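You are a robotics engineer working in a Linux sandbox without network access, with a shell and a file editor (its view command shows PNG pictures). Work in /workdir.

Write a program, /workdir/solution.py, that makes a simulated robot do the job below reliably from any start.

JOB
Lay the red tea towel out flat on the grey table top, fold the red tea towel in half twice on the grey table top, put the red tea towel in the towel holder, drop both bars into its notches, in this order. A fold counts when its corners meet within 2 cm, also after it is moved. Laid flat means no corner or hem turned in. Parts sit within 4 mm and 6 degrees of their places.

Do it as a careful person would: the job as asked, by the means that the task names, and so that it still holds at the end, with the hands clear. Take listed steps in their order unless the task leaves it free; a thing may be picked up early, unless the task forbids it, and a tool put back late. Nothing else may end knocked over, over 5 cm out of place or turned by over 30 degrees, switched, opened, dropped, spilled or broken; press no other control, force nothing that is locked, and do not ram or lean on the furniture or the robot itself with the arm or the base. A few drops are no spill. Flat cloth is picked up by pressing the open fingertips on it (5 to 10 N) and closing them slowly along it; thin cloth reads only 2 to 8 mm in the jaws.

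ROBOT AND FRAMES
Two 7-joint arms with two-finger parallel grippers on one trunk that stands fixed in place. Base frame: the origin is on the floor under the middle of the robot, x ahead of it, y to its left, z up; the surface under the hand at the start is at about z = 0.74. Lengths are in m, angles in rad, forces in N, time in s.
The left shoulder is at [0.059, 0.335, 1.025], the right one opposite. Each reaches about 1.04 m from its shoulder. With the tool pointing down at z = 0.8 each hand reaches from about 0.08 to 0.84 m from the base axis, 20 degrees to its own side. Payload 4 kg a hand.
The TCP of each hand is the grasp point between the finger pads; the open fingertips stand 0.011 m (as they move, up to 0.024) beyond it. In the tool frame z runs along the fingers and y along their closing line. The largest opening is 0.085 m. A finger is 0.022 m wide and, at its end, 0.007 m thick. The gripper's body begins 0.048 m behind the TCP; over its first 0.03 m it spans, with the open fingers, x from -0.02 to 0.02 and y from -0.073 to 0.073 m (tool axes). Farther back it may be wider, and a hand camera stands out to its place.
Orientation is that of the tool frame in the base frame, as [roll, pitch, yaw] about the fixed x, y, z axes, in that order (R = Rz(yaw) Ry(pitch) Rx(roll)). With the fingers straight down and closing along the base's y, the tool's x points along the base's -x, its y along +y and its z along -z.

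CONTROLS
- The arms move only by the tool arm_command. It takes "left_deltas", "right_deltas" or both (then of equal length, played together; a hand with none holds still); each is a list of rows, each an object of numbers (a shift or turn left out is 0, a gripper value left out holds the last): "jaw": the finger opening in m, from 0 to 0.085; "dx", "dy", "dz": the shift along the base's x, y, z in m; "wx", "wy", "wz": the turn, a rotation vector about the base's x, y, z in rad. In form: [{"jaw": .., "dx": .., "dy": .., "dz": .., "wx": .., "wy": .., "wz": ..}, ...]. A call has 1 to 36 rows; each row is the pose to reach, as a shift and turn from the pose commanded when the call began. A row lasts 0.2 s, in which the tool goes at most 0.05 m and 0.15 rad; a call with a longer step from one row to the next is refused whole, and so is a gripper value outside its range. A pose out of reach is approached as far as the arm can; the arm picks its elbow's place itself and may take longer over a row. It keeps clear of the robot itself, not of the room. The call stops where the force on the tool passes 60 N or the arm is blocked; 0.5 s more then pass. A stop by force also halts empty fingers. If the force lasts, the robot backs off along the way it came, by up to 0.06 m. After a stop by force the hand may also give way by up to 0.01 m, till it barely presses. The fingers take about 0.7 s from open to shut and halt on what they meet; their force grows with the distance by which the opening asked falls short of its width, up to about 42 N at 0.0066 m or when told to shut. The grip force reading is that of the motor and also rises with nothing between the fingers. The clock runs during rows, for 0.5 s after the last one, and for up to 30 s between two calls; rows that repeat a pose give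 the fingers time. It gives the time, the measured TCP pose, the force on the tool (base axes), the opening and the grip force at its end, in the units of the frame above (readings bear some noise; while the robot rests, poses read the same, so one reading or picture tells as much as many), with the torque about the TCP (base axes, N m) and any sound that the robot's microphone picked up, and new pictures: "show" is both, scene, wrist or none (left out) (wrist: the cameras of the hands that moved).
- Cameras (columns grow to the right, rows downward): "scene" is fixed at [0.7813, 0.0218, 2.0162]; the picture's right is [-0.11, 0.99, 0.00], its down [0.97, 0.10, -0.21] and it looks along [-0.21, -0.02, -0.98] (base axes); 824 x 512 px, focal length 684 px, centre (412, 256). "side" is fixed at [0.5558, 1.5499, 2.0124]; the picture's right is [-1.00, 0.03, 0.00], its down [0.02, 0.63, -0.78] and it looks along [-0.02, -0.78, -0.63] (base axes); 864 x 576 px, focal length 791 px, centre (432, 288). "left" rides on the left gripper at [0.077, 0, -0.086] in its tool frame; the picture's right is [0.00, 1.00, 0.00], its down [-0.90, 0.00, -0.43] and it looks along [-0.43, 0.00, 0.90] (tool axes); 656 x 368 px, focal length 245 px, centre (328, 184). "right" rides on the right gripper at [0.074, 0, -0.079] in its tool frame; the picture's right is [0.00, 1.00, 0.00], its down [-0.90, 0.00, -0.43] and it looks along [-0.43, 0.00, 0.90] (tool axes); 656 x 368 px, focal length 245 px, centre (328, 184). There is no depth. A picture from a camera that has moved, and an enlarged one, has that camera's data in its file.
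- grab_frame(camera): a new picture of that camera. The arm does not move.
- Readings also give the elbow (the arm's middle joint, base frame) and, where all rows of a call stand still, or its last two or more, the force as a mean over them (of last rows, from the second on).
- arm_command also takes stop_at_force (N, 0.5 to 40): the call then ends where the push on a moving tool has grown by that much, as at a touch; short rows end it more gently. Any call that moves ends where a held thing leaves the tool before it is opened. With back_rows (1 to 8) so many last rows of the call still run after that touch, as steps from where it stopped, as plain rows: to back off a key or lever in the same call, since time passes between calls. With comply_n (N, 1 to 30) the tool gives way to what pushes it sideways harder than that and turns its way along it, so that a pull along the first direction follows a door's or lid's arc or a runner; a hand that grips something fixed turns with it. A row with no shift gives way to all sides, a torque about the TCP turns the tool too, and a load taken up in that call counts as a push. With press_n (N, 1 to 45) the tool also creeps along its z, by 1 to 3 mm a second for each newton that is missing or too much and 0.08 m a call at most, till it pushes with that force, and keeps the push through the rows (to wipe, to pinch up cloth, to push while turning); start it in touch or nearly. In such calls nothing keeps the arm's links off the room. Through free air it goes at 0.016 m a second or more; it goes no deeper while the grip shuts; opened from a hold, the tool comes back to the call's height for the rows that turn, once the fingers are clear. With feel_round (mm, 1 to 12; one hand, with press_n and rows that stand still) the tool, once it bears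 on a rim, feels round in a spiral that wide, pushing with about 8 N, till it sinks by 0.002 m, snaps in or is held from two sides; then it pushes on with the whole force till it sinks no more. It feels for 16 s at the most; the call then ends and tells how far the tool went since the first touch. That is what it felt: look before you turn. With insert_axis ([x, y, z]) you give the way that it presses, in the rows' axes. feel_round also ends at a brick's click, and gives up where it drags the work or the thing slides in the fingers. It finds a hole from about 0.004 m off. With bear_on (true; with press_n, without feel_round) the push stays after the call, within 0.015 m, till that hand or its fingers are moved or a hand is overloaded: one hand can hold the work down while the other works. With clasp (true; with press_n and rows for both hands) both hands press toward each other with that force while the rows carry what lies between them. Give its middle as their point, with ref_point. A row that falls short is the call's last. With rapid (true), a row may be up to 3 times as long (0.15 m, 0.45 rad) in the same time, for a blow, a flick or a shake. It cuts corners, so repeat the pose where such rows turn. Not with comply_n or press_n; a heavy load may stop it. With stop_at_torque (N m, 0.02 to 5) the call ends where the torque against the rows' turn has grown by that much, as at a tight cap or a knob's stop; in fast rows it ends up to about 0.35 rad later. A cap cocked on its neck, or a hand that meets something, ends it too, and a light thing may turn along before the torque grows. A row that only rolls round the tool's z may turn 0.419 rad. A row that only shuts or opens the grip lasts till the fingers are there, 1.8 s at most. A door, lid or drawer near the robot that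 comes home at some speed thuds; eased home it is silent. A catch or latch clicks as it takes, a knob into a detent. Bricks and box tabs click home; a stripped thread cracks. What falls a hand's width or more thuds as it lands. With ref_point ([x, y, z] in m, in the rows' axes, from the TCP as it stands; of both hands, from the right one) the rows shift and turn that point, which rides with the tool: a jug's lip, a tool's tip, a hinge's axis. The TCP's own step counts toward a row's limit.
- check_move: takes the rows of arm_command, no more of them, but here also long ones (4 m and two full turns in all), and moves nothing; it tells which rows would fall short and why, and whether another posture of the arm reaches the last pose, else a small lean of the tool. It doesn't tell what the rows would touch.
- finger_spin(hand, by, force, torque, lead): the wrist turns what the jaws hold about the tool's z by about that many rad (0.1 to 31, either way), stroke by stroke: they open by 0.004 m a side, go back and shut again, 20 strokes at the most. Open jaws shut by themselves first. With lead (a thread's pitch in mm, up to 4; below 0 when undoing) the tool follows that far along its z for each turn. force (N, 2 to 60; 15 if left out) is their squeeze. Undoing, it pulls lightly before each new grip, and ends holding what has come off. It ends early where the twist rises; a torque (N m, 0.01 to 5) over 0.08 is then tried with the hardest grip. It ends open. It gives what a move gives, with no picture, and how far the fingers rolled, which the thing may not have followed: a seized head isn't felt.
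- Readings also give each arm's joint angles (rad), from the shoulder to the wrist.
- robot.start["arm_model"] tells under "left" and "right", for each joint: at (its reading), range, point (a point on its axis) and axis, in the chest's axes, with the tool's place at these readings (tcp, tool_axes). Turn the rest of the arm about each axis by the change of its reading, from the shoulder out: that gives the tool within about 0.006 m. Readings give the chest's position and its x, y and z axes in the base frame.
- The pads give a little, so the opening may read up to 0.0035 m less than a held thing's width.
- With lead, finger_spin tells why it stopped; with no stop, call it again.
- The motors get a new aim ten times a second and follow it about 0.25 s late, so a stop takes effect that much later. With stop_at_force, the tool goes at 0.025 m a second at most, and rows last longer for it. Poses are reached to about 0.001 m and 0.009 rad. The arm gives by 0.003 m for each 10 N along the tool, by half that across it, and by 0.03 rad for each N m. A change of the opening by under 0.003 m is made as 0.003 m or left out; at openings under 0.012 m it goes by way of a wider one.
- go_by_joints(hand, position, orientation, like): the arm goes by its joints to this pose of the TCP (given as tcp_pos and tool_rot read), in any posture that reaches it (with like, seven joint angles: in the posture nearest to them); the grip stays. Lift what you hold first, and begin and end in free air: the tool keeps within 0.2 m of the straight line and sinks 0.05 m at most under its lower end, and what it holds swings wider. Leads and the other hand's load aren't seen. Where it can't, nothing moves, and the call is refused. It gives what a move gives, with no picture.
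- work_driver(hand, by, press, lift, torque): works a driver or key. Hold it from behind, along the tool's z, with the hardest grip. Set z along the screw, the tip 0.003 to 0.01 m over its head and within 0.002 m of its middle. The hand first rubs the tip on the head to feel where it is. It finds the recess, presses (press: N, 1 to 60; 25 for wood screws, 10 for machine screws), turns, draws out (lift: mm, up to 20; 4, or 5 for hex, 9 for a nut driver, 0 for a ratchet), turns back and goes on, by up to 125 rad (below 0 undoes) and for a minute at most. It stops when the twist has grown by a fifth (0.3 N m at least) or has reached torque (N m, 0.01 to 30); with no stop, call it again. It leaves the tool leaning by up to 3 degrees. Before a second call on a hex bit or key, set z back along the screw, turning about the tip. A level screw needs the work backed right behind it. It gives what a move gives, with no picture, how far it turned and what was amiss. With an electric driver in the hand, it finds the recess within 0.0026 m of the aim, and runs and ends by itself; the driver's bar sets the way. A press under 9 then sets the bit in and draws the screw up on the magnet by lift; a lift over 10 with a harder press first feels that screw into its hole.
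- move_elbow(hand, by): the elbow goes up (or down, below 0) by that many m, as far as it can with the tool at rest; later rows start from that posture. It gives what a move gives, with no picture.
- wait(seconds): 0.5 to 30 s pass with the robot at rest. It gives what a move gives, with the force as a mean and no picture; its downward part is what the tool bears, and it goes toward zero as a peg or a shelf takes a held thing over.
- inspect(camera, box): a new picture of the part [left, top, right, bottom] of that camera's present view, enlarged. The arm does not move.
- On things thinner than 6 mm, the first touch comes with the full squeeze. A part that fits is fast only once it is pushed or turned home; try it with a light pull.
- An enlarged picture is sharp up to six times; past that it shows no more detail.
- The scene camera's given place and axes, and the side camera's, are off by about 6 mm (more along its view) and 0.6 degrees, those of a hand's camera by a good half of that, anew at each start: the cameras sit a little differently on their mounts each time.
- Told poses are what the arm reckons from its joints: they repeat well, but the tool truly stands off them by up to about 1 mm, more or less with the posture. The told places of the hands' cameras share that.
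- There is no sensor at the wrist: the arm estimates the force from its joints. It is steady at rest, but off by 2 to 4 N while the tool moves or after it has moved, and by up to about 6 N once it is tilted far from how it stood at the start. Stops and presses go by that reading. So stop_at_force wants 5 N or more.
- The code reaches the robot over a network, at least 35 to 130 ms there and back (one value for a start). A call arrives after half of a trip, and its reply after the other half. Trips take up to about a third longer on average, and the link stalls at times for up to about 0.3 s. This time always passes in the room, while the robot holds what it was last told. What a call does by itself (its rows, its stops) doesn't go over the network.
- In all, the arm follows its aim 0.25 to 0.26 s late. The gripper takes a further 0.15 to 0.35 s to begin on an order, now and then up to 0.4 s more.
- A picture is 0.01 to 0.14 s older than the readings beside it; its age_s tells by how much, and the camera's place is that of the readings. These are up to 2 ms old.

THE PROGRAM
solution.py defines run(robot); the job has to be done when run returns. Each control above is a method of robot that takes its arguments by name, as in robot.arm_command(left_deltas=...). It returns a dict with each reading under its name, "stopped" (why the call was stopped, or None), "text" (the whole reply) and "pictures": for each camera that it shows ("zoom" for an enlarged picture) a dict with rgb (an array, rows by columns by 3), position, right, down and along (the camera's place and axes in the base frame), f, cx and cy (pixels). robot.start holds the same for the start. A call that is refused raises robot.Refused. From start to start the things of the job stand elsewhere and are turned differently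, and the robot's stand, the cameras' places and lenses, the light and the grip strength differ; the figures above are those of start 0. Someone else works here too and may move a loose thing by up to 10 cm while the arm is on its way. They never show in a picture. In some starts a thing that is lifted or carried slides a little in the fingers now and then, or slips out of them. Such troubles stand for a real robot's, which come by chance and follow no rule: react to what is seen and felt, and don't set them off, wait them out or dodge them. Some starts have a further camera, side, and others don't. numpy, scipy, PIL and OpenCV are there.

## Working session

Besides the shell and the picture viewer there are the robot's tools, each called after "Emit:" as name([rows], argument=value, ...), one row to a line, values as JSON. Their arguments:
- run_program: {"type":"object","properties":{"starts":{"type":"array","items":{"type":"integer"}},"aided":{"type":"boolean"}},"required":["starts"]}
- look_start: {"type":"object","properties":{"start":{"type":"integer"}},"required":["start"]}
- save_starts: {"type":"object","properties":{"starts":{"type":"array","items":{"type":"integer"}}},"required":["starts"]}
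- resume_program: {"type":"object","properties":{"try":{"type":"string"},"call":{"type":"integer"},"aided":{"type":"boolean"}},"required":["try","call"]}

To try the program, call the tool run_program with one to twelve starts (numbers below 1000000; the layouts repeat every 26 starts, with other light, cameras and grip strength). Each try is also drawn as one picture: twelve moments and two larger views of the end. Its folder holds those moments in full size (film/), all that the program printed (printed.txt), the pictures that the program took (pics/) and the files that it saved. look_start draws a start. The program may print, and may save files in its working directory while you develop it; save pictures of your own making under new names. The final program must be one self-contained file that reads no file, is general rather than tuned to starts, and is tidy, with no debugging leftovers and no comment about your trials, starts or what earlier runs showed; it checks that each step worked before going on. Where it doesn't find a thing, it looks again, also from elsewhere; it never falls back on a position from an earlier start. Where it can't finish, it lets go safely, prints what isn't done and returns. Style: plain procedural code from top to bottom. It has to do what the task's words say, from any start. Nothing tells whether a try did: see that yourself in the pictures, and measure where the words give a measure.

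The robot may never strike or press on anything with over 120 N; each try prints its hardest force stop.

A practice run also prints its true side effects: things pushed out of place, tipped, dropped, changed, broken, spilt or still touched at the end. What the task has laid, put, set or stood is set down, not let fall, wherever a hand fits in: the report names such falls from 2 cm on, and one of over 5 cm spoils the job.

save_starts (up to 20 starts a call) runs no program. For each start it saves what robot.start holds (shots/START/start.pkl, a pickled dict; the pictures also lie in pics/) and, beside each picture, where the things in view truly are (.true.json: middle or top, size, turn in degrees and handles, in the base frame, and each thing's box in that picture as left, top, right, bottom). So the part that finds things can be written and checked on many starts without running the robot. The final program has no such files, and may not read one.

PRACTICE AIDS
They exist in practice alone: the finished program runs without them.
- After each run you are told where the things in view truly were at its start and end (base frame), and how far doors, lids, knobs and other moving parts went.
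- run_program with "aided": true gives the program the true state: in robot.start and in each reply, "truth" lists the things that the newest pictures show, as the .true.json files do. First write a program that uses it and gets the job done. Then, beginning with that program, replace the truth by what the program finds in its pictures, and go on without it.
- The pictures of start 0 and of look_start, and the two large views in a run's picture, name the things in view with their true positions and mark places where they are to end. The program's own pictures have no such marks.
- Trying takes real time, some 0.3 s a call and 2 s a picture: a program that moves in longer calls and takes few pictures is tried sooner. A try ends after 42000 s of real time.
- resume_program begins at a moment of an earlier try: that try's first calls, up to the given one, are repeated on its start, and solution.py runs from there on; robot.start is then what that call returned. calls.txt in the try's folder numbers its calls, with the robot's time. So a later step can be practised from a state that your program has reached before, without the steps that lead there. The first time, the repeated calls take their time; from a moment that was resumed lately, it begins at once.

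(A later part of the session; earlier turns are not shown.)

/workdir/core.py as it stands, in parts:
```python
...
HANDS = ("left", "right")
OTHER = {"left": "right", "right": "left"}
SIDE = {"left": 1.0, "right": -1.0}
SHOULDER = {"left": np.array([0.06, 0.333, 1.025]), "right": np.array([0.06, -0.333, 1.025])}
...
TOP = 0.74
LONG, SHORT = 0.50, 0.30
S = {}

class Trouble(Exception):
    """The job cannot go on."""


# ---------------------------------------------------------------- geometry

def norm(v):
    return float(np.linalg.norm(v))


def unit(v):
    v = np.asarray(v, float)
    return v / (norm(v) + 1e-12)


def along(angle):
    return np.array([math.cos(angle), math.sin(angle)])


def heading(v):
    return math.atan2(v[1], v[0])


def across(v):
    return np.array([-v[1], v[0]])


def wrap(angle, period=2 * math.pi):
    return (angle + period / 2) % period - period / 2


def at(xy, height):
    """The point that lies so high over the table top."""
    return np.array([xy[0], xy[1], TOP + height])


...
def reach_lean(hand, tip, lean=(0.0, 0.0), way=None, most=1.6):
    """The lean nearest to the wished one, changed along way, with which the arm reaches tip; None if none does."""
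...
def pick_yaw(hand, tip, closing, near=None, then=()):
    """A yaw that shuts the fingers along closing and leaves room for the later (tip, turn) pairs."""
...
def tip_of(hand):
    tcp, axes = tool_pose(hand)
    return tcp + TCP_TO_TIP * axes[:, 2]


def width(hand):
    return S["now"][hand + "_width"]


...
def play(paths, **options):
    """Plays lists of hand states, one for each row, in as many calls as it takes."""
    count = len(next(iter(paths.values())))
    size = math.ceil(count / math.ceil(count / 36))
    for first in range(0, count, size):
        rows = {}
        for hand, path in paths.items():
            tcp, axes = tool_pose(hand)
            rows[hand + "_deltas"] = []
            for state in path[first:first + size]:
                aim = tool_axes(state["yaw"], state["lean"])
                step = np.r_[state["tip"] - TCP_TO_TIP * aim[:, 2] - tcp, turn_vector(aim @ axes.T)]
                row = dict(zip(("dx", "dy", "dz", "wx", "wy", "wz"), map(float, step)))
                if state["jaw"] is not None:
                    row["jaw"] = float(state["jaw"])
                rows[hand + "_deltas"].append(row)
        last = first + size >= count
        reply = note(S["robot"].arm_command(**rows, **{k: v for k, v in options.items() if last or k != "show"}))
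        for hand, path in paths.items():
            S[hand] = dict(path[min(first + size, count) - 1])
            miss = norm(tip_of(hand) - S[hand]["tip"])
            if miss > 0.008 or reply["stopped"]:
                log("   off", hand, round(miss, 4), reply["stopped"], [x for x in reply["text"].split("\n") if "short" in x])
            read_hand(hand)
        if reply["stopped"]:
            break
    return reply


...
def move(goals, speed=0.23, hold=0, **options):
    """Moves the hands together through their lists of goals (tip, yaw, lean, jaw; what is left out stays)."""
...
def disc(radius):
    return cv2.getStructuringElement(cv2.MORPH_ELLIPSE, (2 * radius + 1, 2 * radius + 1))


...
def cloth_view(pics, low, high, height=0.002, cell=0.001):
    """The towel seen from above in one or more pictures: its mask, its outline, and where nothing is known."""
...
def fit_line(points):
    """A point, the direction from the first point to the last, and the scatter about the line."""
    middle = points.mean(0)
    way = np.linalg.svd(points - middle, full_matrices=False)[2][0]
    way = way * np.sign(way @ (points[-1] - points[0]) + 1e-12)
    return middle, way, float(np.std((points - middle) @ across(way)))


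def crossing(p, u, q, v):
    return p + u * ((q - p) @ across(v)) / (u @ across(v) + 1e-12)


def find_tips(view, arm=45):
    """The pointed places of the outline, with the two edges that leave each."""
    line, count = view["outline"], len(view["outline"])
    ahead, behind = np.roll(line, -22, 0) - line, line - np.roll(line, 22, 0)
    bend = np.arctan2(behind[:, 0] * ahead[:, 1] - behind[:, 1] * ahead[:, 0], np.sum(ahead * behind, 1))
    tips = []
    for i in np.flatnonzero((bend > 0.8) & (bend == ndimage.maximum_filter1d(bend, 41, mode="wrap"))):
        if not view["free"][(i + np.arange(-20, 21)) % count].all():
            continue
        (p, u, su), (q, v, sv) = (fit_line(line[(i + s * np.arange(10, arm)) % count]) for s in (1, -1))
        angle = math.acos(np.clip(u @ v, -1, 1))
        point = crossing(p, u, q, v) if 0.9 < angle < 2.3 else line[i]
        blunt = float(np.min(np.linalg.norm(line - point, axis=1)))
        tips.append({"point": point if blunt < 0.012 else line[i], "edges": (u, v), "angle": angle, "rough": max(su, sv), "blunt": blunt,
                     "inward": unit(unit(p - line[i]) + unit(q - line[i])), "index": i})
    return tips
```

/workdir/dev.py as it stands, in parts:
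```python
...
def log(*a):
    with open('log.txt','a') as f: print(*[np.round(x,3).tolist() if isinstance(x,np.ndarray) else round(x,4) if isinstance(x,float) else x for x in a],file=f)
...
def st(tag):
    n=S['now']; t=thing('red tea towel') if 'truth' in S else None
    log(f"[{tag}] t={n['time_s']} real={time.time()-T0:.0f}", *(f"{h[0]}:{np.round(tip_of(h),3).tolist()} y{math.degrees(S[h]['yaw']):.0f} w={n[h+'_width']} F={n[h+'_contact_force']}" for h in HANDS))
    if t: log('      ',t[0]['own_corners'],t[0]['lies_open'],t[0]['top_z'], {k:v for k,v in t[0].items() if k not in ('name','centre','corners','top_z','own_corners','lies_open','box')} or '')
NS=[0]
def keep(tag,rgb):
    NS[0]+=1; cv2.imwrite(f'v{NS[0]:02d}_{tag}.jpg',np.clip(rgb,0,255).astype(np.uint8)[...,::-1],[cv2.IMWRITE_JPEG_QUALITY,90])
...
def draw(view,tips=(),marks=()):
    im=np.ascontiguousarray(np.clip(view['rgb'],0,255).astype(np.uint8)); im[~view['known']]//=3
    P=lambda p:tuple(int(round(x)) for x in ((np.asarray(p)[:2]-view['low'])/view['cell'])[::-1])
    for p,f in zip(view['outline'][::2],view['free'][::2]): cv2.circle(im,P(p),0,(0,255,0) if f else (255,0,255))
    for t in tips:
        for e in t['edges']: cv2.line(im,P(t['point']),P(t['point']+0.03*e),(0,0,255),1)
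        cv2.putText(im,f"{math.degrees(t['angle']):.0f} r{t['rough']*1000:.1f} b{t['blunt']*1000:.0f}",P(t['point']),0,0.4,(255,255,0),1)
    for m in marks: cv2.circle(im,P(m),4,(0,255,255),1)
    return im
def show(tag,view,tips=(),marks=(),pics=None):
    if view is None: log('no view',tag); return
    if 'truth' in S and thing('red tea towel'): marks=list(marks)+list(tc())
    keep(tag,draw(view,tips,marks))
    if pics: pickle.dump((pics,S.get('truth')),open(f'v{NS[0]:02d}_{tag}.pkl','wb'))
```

View /tmp/m.png

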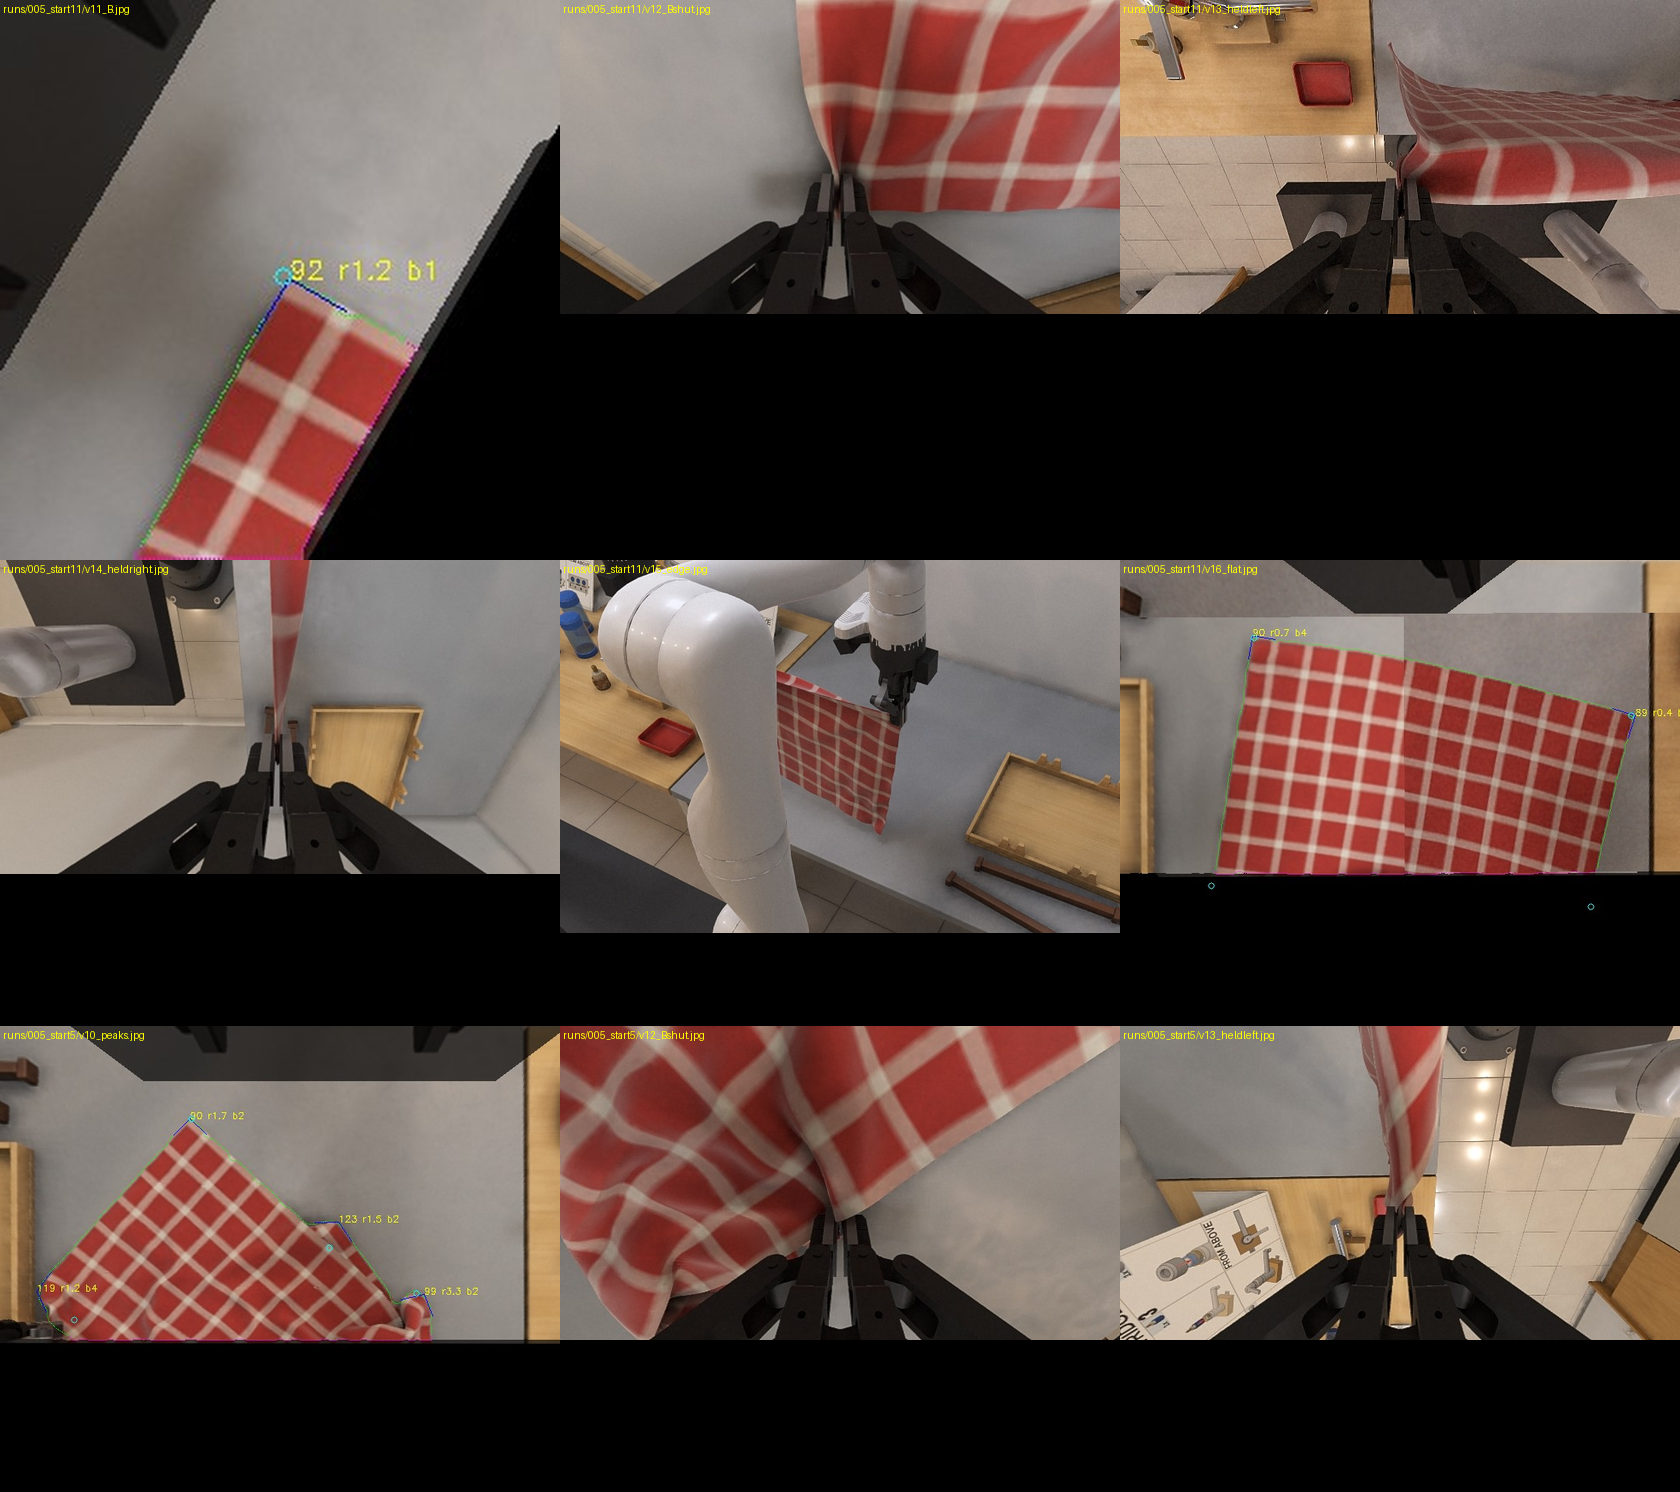

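```bash
cd /workdir
python3 - <<'E'
s=open('core.py').read()
s=s.replace('LONG, SHORT = 0.50, 0.30','LONG, SHORT = 0.50, 0.35')
s=s.replace('''class Trouble(Exception):
    """The job cannot go on."""
''','''class Trouble(Exception):
    """The job cannot go on."""


class Retry(Exception):
    """A step went wrong and has to begin again with a new look."""
''')
s=s.replace('''        if reply["stopped"]:
            break
    return reply
''','''        if reply["stopped"] and "stop_at_force" in options and "left the tool" not in reply["stopped"]:
            break
        if reply["stopped"]:
            raise Retry(reply["stopped"])
    return reply
''')
i=s.index('def find_tips')
s=s[:i]+'''def straight_run(view, index, step):
    """How many outline points on from index, in the sense of step, stay on one straight line."""
    line = view["outline"]
    points = line[(index + step * np.arange(8, min(640, len(line) // 2))) % len(line)]
    run = 0
    for n in range(12, len(points), 4):
        chord = unit(points[n] - points[0])
        if np.abs((points[:n] - points[0]) @ across(chord)).max() > 0.003 + 0.000018 * n:
            break
        run = n
    return run + 8


def weave_match(view, xy, way, radius=0.033):
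    """From -1 to 1: how well the checks round xy run along and across way."""
    i, j = np.round((xy - view["low"]) / view["cell"]).astype(int)
    r = int(radius / view["cell"])
    box = np.s_[max(i - r, 0):max(i + r, 2), max(j - r, 0):max(j + r, 2)]
    inside = cv2.erode(view["mask"] & view["known"], disc(3))[box]
    if inside.sum() < 200:
        return 0.0
    dx, dy = np.gradient(cv2.GaussianBlur(view["red"][box], (0, 0), 1.5))
    weight = (dx ** 2 + dy ** 2) * inside
    return float(np.sum(weight * np.cos(4 * (np.arctan2(dy, dx) - heading(way)))) / (weight.sum() + 1e-9))


def find_tips(view):
    """The pointed places of the outline, each with its two edges and whether it is a flat corner of the towel."""
    line, count = view["outline"], len(view["outline"])
    ahead, behind = np.roll(line, -22, 0) - line, line - np.roll(line, 22, 0)
    bend = np.arctan2(behind[:, 0] * ahead[:, 1] - behind[:, 1] * ahead[:, 0], np.sum(ahead * behind, 1))
    tips = []
    for i in np.flatnonzero((bend > 0.7) & (bend == ndimage.maximum_filter1d(bend, 41, mode="wrap"))):
        if not view["free"][(i + np.arange(-20, 21)) % count].all():
            continue
        runs = [straight_run(view, i, s) for s in (1, -1)]
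        (p, u, su), (q, v, sv) = (fit_line(line[(i + s * np.arange(8, np.clip(n - 10, 35, 70))) % count]) for s, n in zip((1, -1), runs))
        angle = math.acos(np.clip(u @ v, -1, 1))
        point = crossing(p, u, q, v) if 0.9 < angle < 2.3 else line[i]
        blunt = float(np.min(np.linalg.norm(line - point, axis=1)))
        point = point if blunt < 0.012 else line[i]
        inward = unit(unit(p - line[i]) + unit(q - line[i]))
        weave = weave_match(view, point + 0.05 * inward, along(heading(inward) + math.pi / 4))
        tips.append({"point": point, "inward": inward, "edges": (u, v), "angle": angle, "blunt": blunt, "weave": weave,
                     "runs": [n * 0.001 for n in runs], "ends": [line[(i + s * n) % count] for s, n in zip((1, -1), runs)],
                     "clean": abs(angle - math.pi / 2) < 0.22 and blunt < 0.008 and min(runs) > 55 and weave > 0.5})
    return tips
'''
open('core.py','w').write(s)
s=open('dev.py').read()
s=s.replace('''f"{math.degrees(t['angle']):.0f} r{t['rough']*1000:.1f} b{t['blunt']*1000:.0f}",P(t['point']),0,0.4,(255,255,0),1)''','''f"{math.degrees(t['angle']):.0f} b{t['blunt']*1000:.0f} w{t['weave']:.1f} {t['runs'][0]*100:.0f}/{t['runs'][1]*100:.0f}",(min(P(t['point'])[0],im.shape[1]-140),P(t['point'])[1]),0,0.45,(0,255,255) if t['clean'] else (255,255,0),1)''')
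s=s.replace("if t: log('      ',t[0]['own_corners']","if t and tag[0]!='_': log('      ',t[0]['own_corners']")
open('dev.py','w').write(s)
E
cat > cloth.py <<'E'
# ---------------------------------------------------------------- handling cloth

def finger_short(jaw):
    """How far the open fingertips stay behind the place of the shut ones."""
    return 0.013 * (jaw / 0.085) ** 2.3


def level_lean(hand, xy, yaw):
    """A lean about the closing line that reaches xy, so that both fingertips meet the table together."""
    return reach_lean(hand, at(xy, 0.0), way=along(yaw), most=0.5)


def level_yaw(hand, xy, closing, **choice):
    """The yaw for a pinch along closing, turned as little as the reach asks."""
    for by in sorted(np.arange(-1.5, 1.51, 0.1), key=abs):
        yaw = pick_yaw(hand, at(xy, 0.0), along(heading(closing) + by), **choice)
        if level_lean(hand, xy, yaw) is not None:
            return yaw
    return pick_yaw(hand, at(xy, 0.0), across(xy - SHOULDER[hand][:2]), **choice)


def camera_over(xy, yaw, height, ahead=0.0):
    """The goal that puts the hand's camera over xy, or so far short of it."""
    return {"tip": at(xy + along(yaw) * (0.077 - ahead), height), "yaw": yaw, "lean": (0.0, 0.0)}


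def side_yaw(hand):
    """The yaw nearest to the present one at which the fingers shut along x."""
    return math.pi / 2 if S[hand]["yaw"] < math.pi - 0.3 * -SIDE[hand] else 1.5 * math.pi


def zone_view(pics):
    table = S["table"]
    return cloth_view(pics, np.array([table["near"] - 0.03, table["middle"] - 0.42]), np.array([table["far"], table["left"] + 0.03]))


def survey(x=None):
    """Looks at the free part of the table with both hands' cameras."""
    table = S["table"]
    x = table["front"] + 0.13 if x is None else x
    goals = {}
    for hand in HANDS:
        yaw = side_yaw(hand)
        goals[hand] = {**camera_over(np.array([x, table["middle"] + SIDE[hand] * 0.165]), yaw, 0.37, 0.09), "jaw": 0.06}
    reply = move(goals, show="wrist")
    pics = [reply["pictures"][h] for h in HANDS]
    view = zone_view(pics)
    show("survey", view, find_tips(view) if view else (), pics=pics); st("survey")
    return view


def close_look(aims):
    """Looks closely at a tip with each hand, (tip, yaw) for each, and gives the tips as seen from there."""
    reply = move({h: {**camera_over(t["point"] + 0.02 * t["inward"], yaw, 0.12, 0.03), "jaw": 0.06} for h, (t, yaw) in aims.items()}, show="wrist")
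    found = {}
    for hand, (tip, _) in aims.items():
        view = cloth_view([reply["pictures"][hand]], tip["point"] - 0.14, tip["point"] + 0.14)
        tips = find_tips(view) if view else []
        show("close" + hand[0], view, tips, pics=[reply["pictures"][hand]])
        tips = [t for t in tips if norm(t["point"] - tip["point"]) < 0.035 and t["inward"] @ tip["inward"] > 0.5]
        if tips:
            found[hand] = min(tips, key=lambda t: norm(t["point"] - tip["point"]))
        elif view is not None and np.min(np.linalg.norm(view["outline"][view["free"]] - tip["point"], axis=1), initial=1.0) < 0.012:
            found[hand] = tip
        else:
            raise Retry("the towel is not where it was")
    return found


def pinch(jobs, rows=5, push=7):
    """Lowers open fingers to the table, presses, and shuts them along the cloth. A job is (xy, yaw, gap)."""
    goals = {}
    for hand, (xy, yaw, gap) in jobs.items():
        lean = level_lean(hand, xy, yaw)
        lean = reach_lean(hand, at(xy, 0.0)) if lean is None else lean
        if lean is None:
            raise Retry("out of reach")
        low = 0.005 - finger_short(gap) + 0.011 * math.sin(norm(lean))
        goals[hand] = [{"tip": at(xy, 0.06), "yaw": yaw, "lean": lean, "jaw": gap}, {"tip": at(xy, 0.018)}, {"tip": at(xy, low)}]
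    move(goals, speed=0.18)
    paths = {h: [{**S[h], "jaw": jobs[h][2] * k} for k in [1.0] * 4 + list(np.linspace(1, 0, rows + 1)[1:]) + [0.0]] for h in jobs}
    reply = play(paths, press_n=push, show="wrist")
    for h in jobs: keep("shut" + h[0], reply["pictures"][h]["rgb"])
    st("shut")
    check_hold(*jobs)


def check_hold(*hands):
    for hand in hands:
        if width(hand) < 0.0005:
            raise Retry("the %s hand is empty" % hand)


def let_go():
    """Opens both hands where they are and lifts them clear."""
    move({h: [{"jaw": 0.05}, {}, {}, {"tip": at(S[h]["tip"], max(0.12, S[h]["tip"][2] - TOP))}] for h in HANDS})


def put_down():
    """Lowers whatever cloth is still held to the table, and lets go."""
    table = S["table"]
    goals = {h: {"tip": at([table["front"] + 0.15, table["middle"] + SIDE[h] * 0.15], 0.05), "lean": (0.0, 0.0)}
             for h in HANDS if S[h]["jaw"] == 0.0 and width(h) > 0.0005 and S[h]["tip"][2] > TOP + 0.06}
    if len(goals) == 1:
        free = OTHER[next(iter(goals))]
        move({free: {"tip": at([table["front"] + 0.1, table["middle"] + SIDE[free] * 0.25], max(0.2, S[free]["tip"][2] - TOP))}})
    if goals:
        move(goals)
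    let_go()


def pull_taut(most):
    """Draws the hands apart along y until the cloth pulls; gives the span."""
    span = abs(S["left"]["tip"][1] - S["right"]["tip"][1])
    if most > span:
        move({h: {"tip": S[h]["tip"] + [0.0, SIDE[h] * (most - span) / 2, 0.0]} for h in HANDS}, speed=0.025, stop_at_force=5)
    check_hold(*HANDS)
    return norm(tip_of("left") - tip_of("right"))


def pair(x, height, span, y=None, **more):
    """Goals for two hands that hold a line along y."""
    y = S["table"]["middle"] if y is None else y
    return {h: {"tip": at([x, y + SIDE[h] * span / 2], height), **more} for h in HANDS}


def together(*pairs):
    return {h: [p[h] for p in pairs] for h in HANDS}


def take_tip(hand, tip, depth=0.045):
    """Pinches a tip of the towel along its middle line."""
    tip = close_look({hand: (tip, level_yaw(hand, tip["point"], tip["inward"]))})[hand]
    xy = tip["point"] + tip["inward"] * (depth - 0.01) / 2
    pinch({hand: (xy, level_yaw(hand, xy, tip["inward"]), depth + 0.01)})


def take_hem(ends, depth=0.04, inset=0.016, rows=5, out=0.01):
    """Pinches ends of one hem across it, (tip, direction of the hem) for each hand. Gives the yaws that lay the hem along y."""
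    def job(hand, tip, way):
        edge = max(tip["edges"], key=lambda e: e @ way)
        way = edge if edge @ way > 0.95 else way
        normal = across(way) * np.sign(across(way) @ tip["inward"])
        by = wrap(heading([0.0, -SIDE[hand]]) - heading(way))
        xy = tip["point"] + way * inset + normal * (depth - out) / 2
        yaw = level_yaw(hand, xy, normal, near=math.pi - SIDE[hand] * math.pi / 2 - by)
        return (xy, yaw, depth + out), by

    tips = close_look({h: (tip, job(h, tip, way)[0][1]) for h, (tip, way) in ends.items()})
    jobs = {h: job(h, tips[h], way) for h, (_, way) in ends.items()}
    pinch({h: j for h, (j, _) in jobs.items()}, rows=rows)
    return {h: j[1] + by for h, (j, by) in jobs.items()}


def lay_hem(yaws, span, toward, drop=SHORT - 0.035):
    """Lets the towel hang from the taut hem and lays it down, drawing it away from the robot or toward it."""
    front = S["table"]["front"]
    x = front + SHORT + 0.07 if toward else front - 0.06
    rise = {h: {"tip": at(S[h]["tip"], 0.06), "lean": (0.0, 0.0)} for h in HANDS}
    hang = pair(front + 0.17 if toward else x, drop + 0.05, span - 0.02)
    for hand in HANDS:
        hang[hand]["yaw"] = yaws.get(hand, S[hand]["yaw"])
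    move(together(rise, hang))
    span = pull_taut(LONG + 0.01) - 0.006
    log("hem span", span); st("taut")
    if toward:
        move(together(pair(x + 0.03, drop + 0.04, span), pair(x + 0.03, drop + 0.015, span)), hold=3)
        move(together(pair(x - 0.09, drop - 0.03, span), pair(front + 0.07, 0.03, span), pair(front + 0.02, 0.004, span)), speed=0.18)
    else:
        move(together(pair(x, drop + 0.015, span), pair(x + 0.12, drop - 0.03, span), pair(front + SHORT - 0.04, 0.03, span),
                      pair(front + SHORT - 0.01, 0.008, span)), speed=0.18)
    check_hold(*HANDS); st("laid")
    let_go()


def spread_by_gravity(view, tips):
    """Hangs the towel from one tip, takes the corner that hung lowest, and lays out the line between the two."""
    table = S["table"]
    front, middle = table["front"], table["middle"]
    tip = max(tips, key=lambda t: 0.1 * t["clean"] + min(min(t["runs"]), 0.12) + 0.3 * norm(t["point"] - view["middle"]))
    first = min(HANDS, key=lambda h: norm(tip["point"] - SHOULDER[h][:2]))
    second, side = OTHER[first], SIDE[first]
    move({second: {"tip": at([front + 0.08, -side * max(-side * tip["point"][1] + 0.3, -side * middle + 0.25)], 0.3)}})
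    take_tip(first, tip)
    spot = np.array([front + 0.17, middle - side * 0.13])
    outward = unit(spot - SHOULDER[first][:2])
    move({first: [{"tip": at(S[first]["tip"], 0.15), "lean": (0.0, 0.0)}, {"tip": at(spot, 0.66), "yaw": heading(outward) + math.pi, "lean": outward}],
          second: {"tip": at([front + 0.08, middle - side * 0.38], 0.3)}}, hold=2)
    check_hold(first); st("hang")
    yaw = S[second]["yaw"]
    reply = move({first: [{"tip": at(spot, 0.62)}, {"tip": at(spot + [0.0, side * 0.16], 0.55)},
                          {"tip": at(spot + [0.0, side * 0.42], 0.3), "yaw": math.pi, "lean": (0.0, 0.0)}],
                  second: [{}, {}, camera_over(spot + [0.0, side * 0.1], yaw, 0.33, 0.08)]}, show="wrist")
    check_hold(first); st("strip")
    view = zone_view([reply["pictures"][second]])
    tips = find_tips(view) if view else []
    show("strip", view, tips, pics=[reply["pictures"][second]])
    if not tips:
        raise Retry("no free end")
    take_tip(second, max(tips, key=lambda t: norm(t["point"] - S[first]["tip"][:2])))
    hang = pair(front - 0.04, 0.33, 0.4, lean=(0.0, 0.0))
    hang[second]["yaw"] = pick_yaw(second, hang[second]["tip"], [0.0, 1.0])
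    move({first: [{}, hang[first]], second: [{"tip": at(S[second]["tip"], 0.08)}, hang[second]]})
    span = pull_taut(0.62) - 0.01
    log("diagonal span", span); st("taut")
    move(together(pair(front - 0.04, 0.3, span), pair(front + 0.08, 0.24, span), pair(front + 0.28, 0.03, span)), speed=0.2)
    check_hold(*HANDS); st("two peaks")
    reply = move({h: {"lean": (0.0, 0.0)} for h in HANDS}, show="wrist")
    return span


def long_hem(tips):
    """The two ends of a long hem that lies straight from a flat corner, as {hand: (tip, direction)}; None if there is none."""
    best = None
    for tip in tips:
        for end in tip["ends"] if tip["clean"] else ():
            way = unit(end - tip["point"])
            other = min(tips, key=lambda t: norm(t["point"] - end))
            if norm(other["point"] - end) > 0.04:
                other = {"point": end, "inward": unit(tip["inward"] - 2 * way * (tip["inward"] @ way)), "edges": (-way, -way), "clean": False}
            length = norm(other["point"] - tip["point"])
            score = length + 0.1 * other["clean"] - 0.5 * (tip["point"][0] + end[0]) / 2
            if length > SHORT + 0.03 and (best is None or score > best[0]):
                best = (score, sorted([(tip, way), (other, -way)], key=lambda e: -e[0]["point"][1]))
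    return dict(zip(HANDS, best[1])) if best else None


def flat_corners(view, tips):
    """The four corners in turn if the towel lies flat at its full size, else None."""
    corners = [t for t in tips if t["clean"]]
    if len(corners) != 4 or len(tips) != 4:
        return None
    points = np.array([t["point"] for t in corners])
    sides = np.sort(np.linalg.norm(points - np.roll(points, 1, 0), axis=1))
    log("sides", sides, "area", view["area"])
    full = sides[0] > SHORT - 0.014 and sides[2] > LONG - 0.016 and view["area"] > 0.95 * LONG * SHORT
    return corners if full else None


def lay_flat():
    """Works on the towel until it lies flat with its long hems along y; gives its corners."""
    fresh = False
    for _ in range(10):
        try:
            view = survey()
            tips = find_tips(view)
            corners = flat_corners(view, tips)
            if corners:
                return corners
            ends = long_hem(tips)
            if ends:
                toward = fresh and all(t["clean"] for t, _ in ends.values())
                yaws = take_hem(ends)
                lay_hem(yaws, norm(S["left"]["tip"] - S["right"]["tip"]), toward)
                fresh = not toward
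            else:
                fresh = False
                spread_by_gravity(view, tips)
                let_go()
        except Retry as why:
            log("again:", why)
            fresh = False
            put_down()
    raise Trouble("the towel does not lie flat")
E
cat > /tmp/a.py <<'E'
import json,pickle,time,glob
exec(open('core.py').read()); exec(open('dev.py').read())
ims=[]
for f in sorted(glob.glob('runs/005*/v*survey.pkl'))+sorted(glob.glob('runs/005*/v*peaks.pkl')):
    pics,tr=pickle.load(open(f,'rb')); t=[x for x in tr if 'own_corners' in x][0]; c=np.array(t['centre'][:2]); t0=time.time()
    v=cloth_view(pics,c-[0.22,0.3],c+[0.2,0.3]); tips=find_tips(v); ims.append(cv2.resize(draw(v,tips,t['own_corners']),(600,420)))
print(time.time()-t0)
cv2.imwrite('/tmp/m.png',np.vstack([np.hstack(ims[i:i+3]) for i in range(0,12,3)])[...,::-1])
E
python3 /tmp/a.py
```

```text
0.03830146789550781
```

View /tmp/m.png

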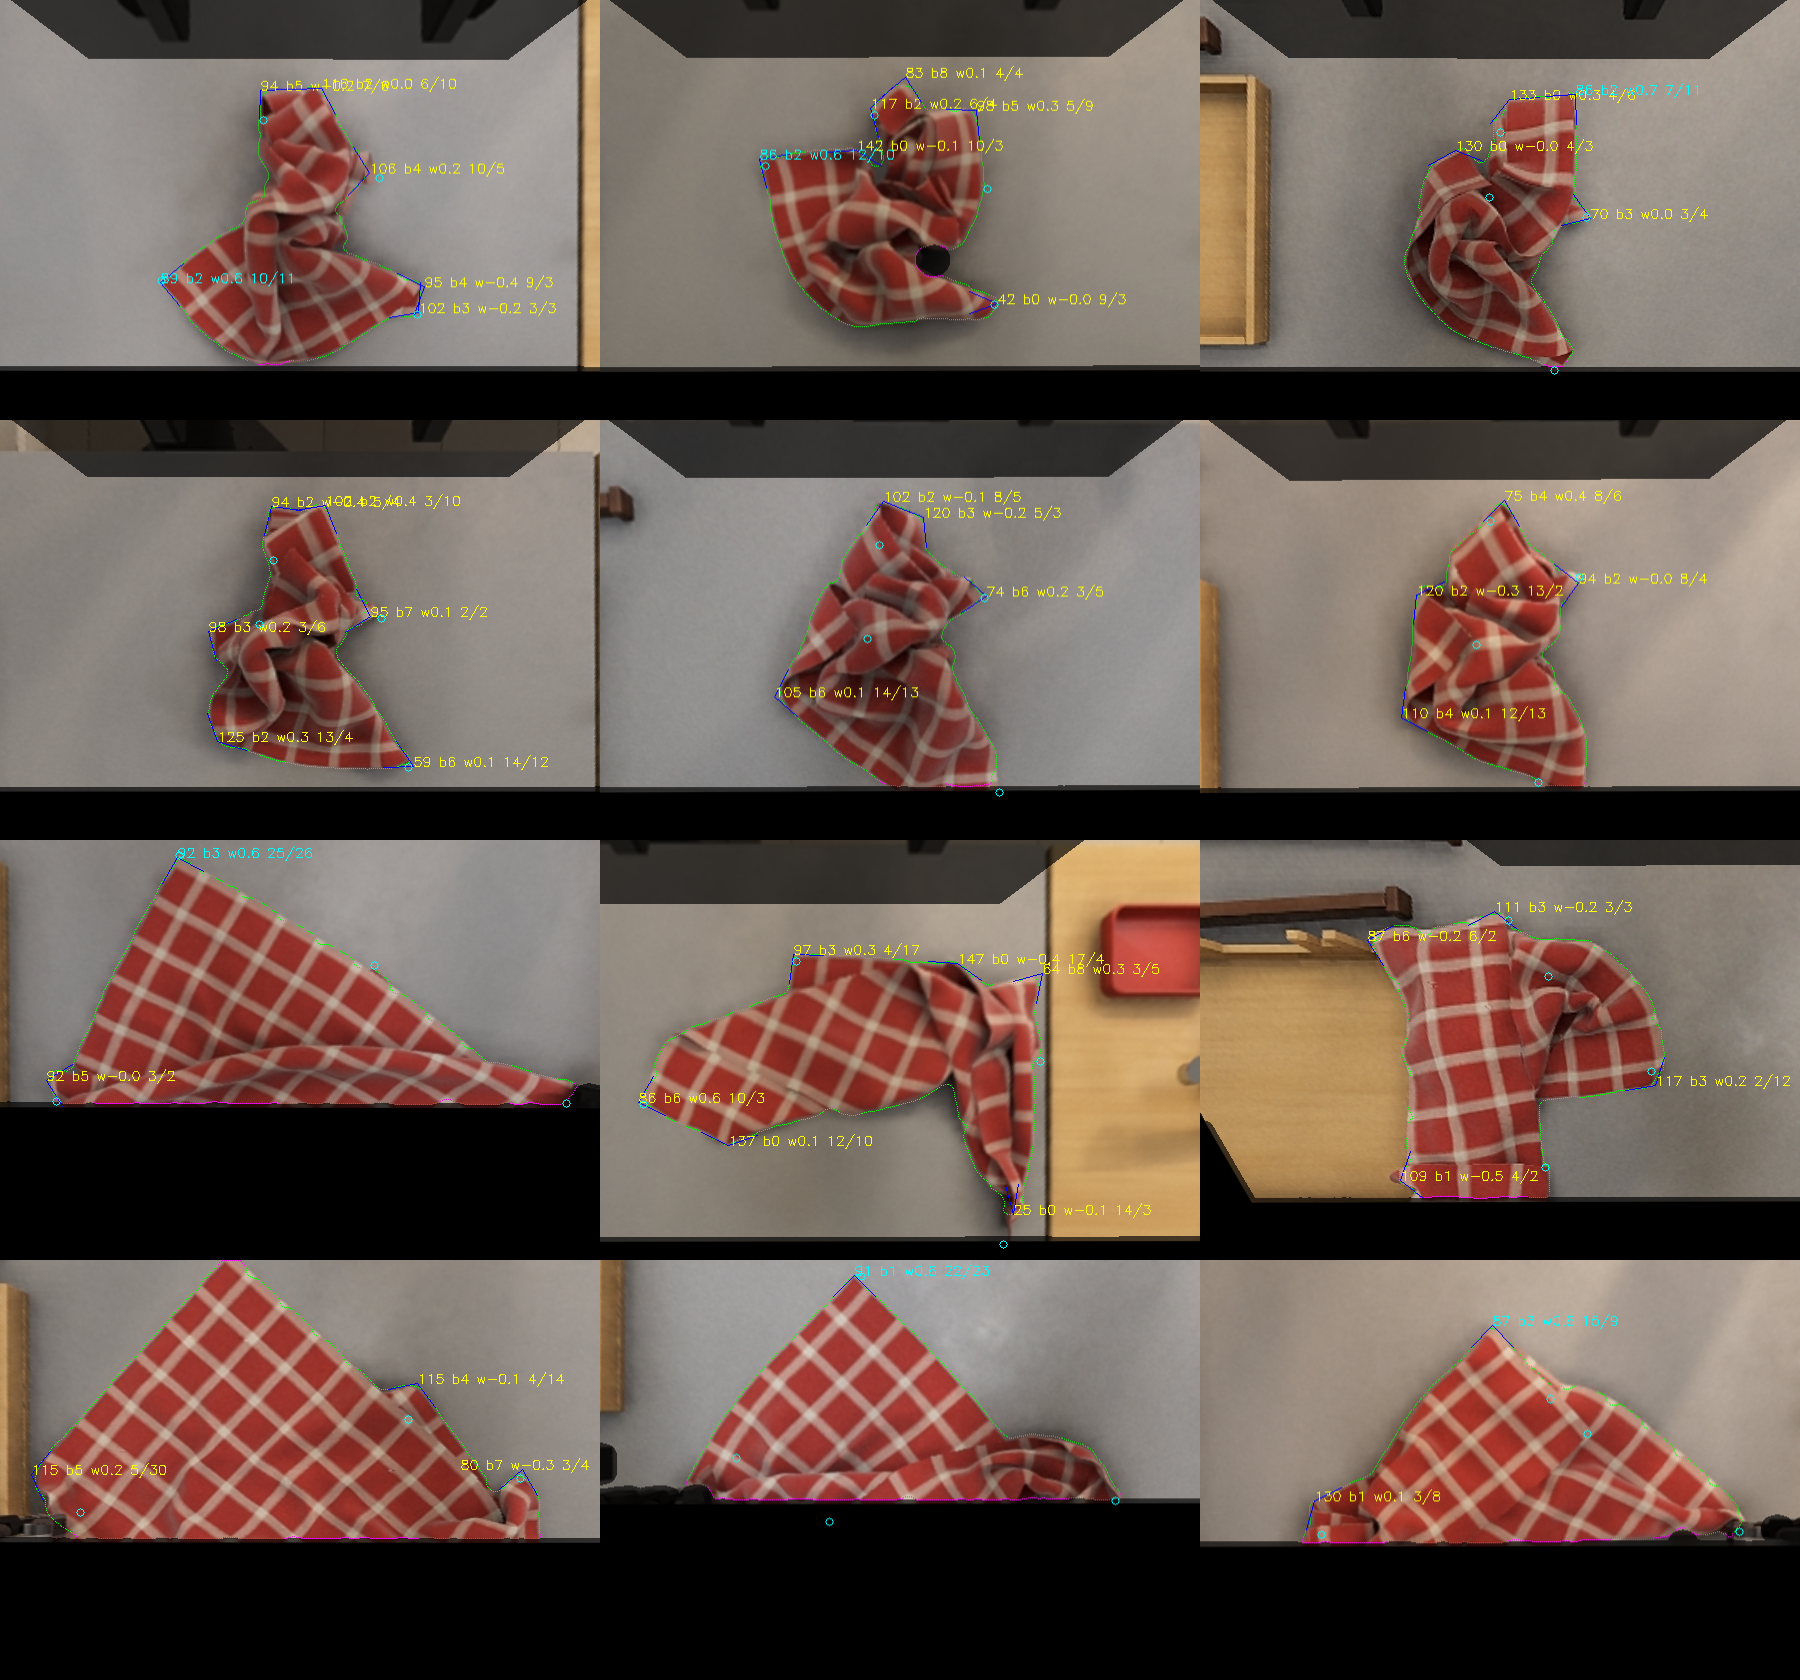

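```bash
cd /workdir; ls -la; wc -l *.py; ls runs
```

```text
total 76
drwxr-xr-x  7 agent agent  4096 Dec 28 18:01 .
drwxr-xr-x 22 root  root   4096 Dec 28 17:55 ..
-rw-r--r--  1 agent agent 12492 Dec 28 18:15 cloth.py
-rw-r--r--  1 agent agent 16264 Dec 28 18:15 core.py
-rw-r--r--  1 agent agent  3113 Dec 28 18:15 dev.py
drwxr-xr-x  2 agent agent  4096 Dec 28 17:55 pics
drwxr-xr-x 22 agent agent  4096 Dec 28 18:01 runs
drwxr-xr-x 22 agent agent  4096 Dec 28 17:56 shots
-rw-r--r--  1 agent agent  4823 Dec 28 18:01 solution.py
drwxr-xr-x  3 agent agent  4096 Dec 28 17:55 start0
drwxr-xr-x  2 agent agent  4096 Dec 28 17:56 tools
  264 cloth.py
  364 core.py
   49 dev.py
   62 solution.py
  739 total
002_start0
003_start0
004_start1
004_start10
004_start11
004_start12
004_start2
004_start3
004_start4
004_start5
004_start6
004_start7
004_start8
004_start9
005_start11
005_start18
005_start3
005_start5
005_start7
005_start9
```

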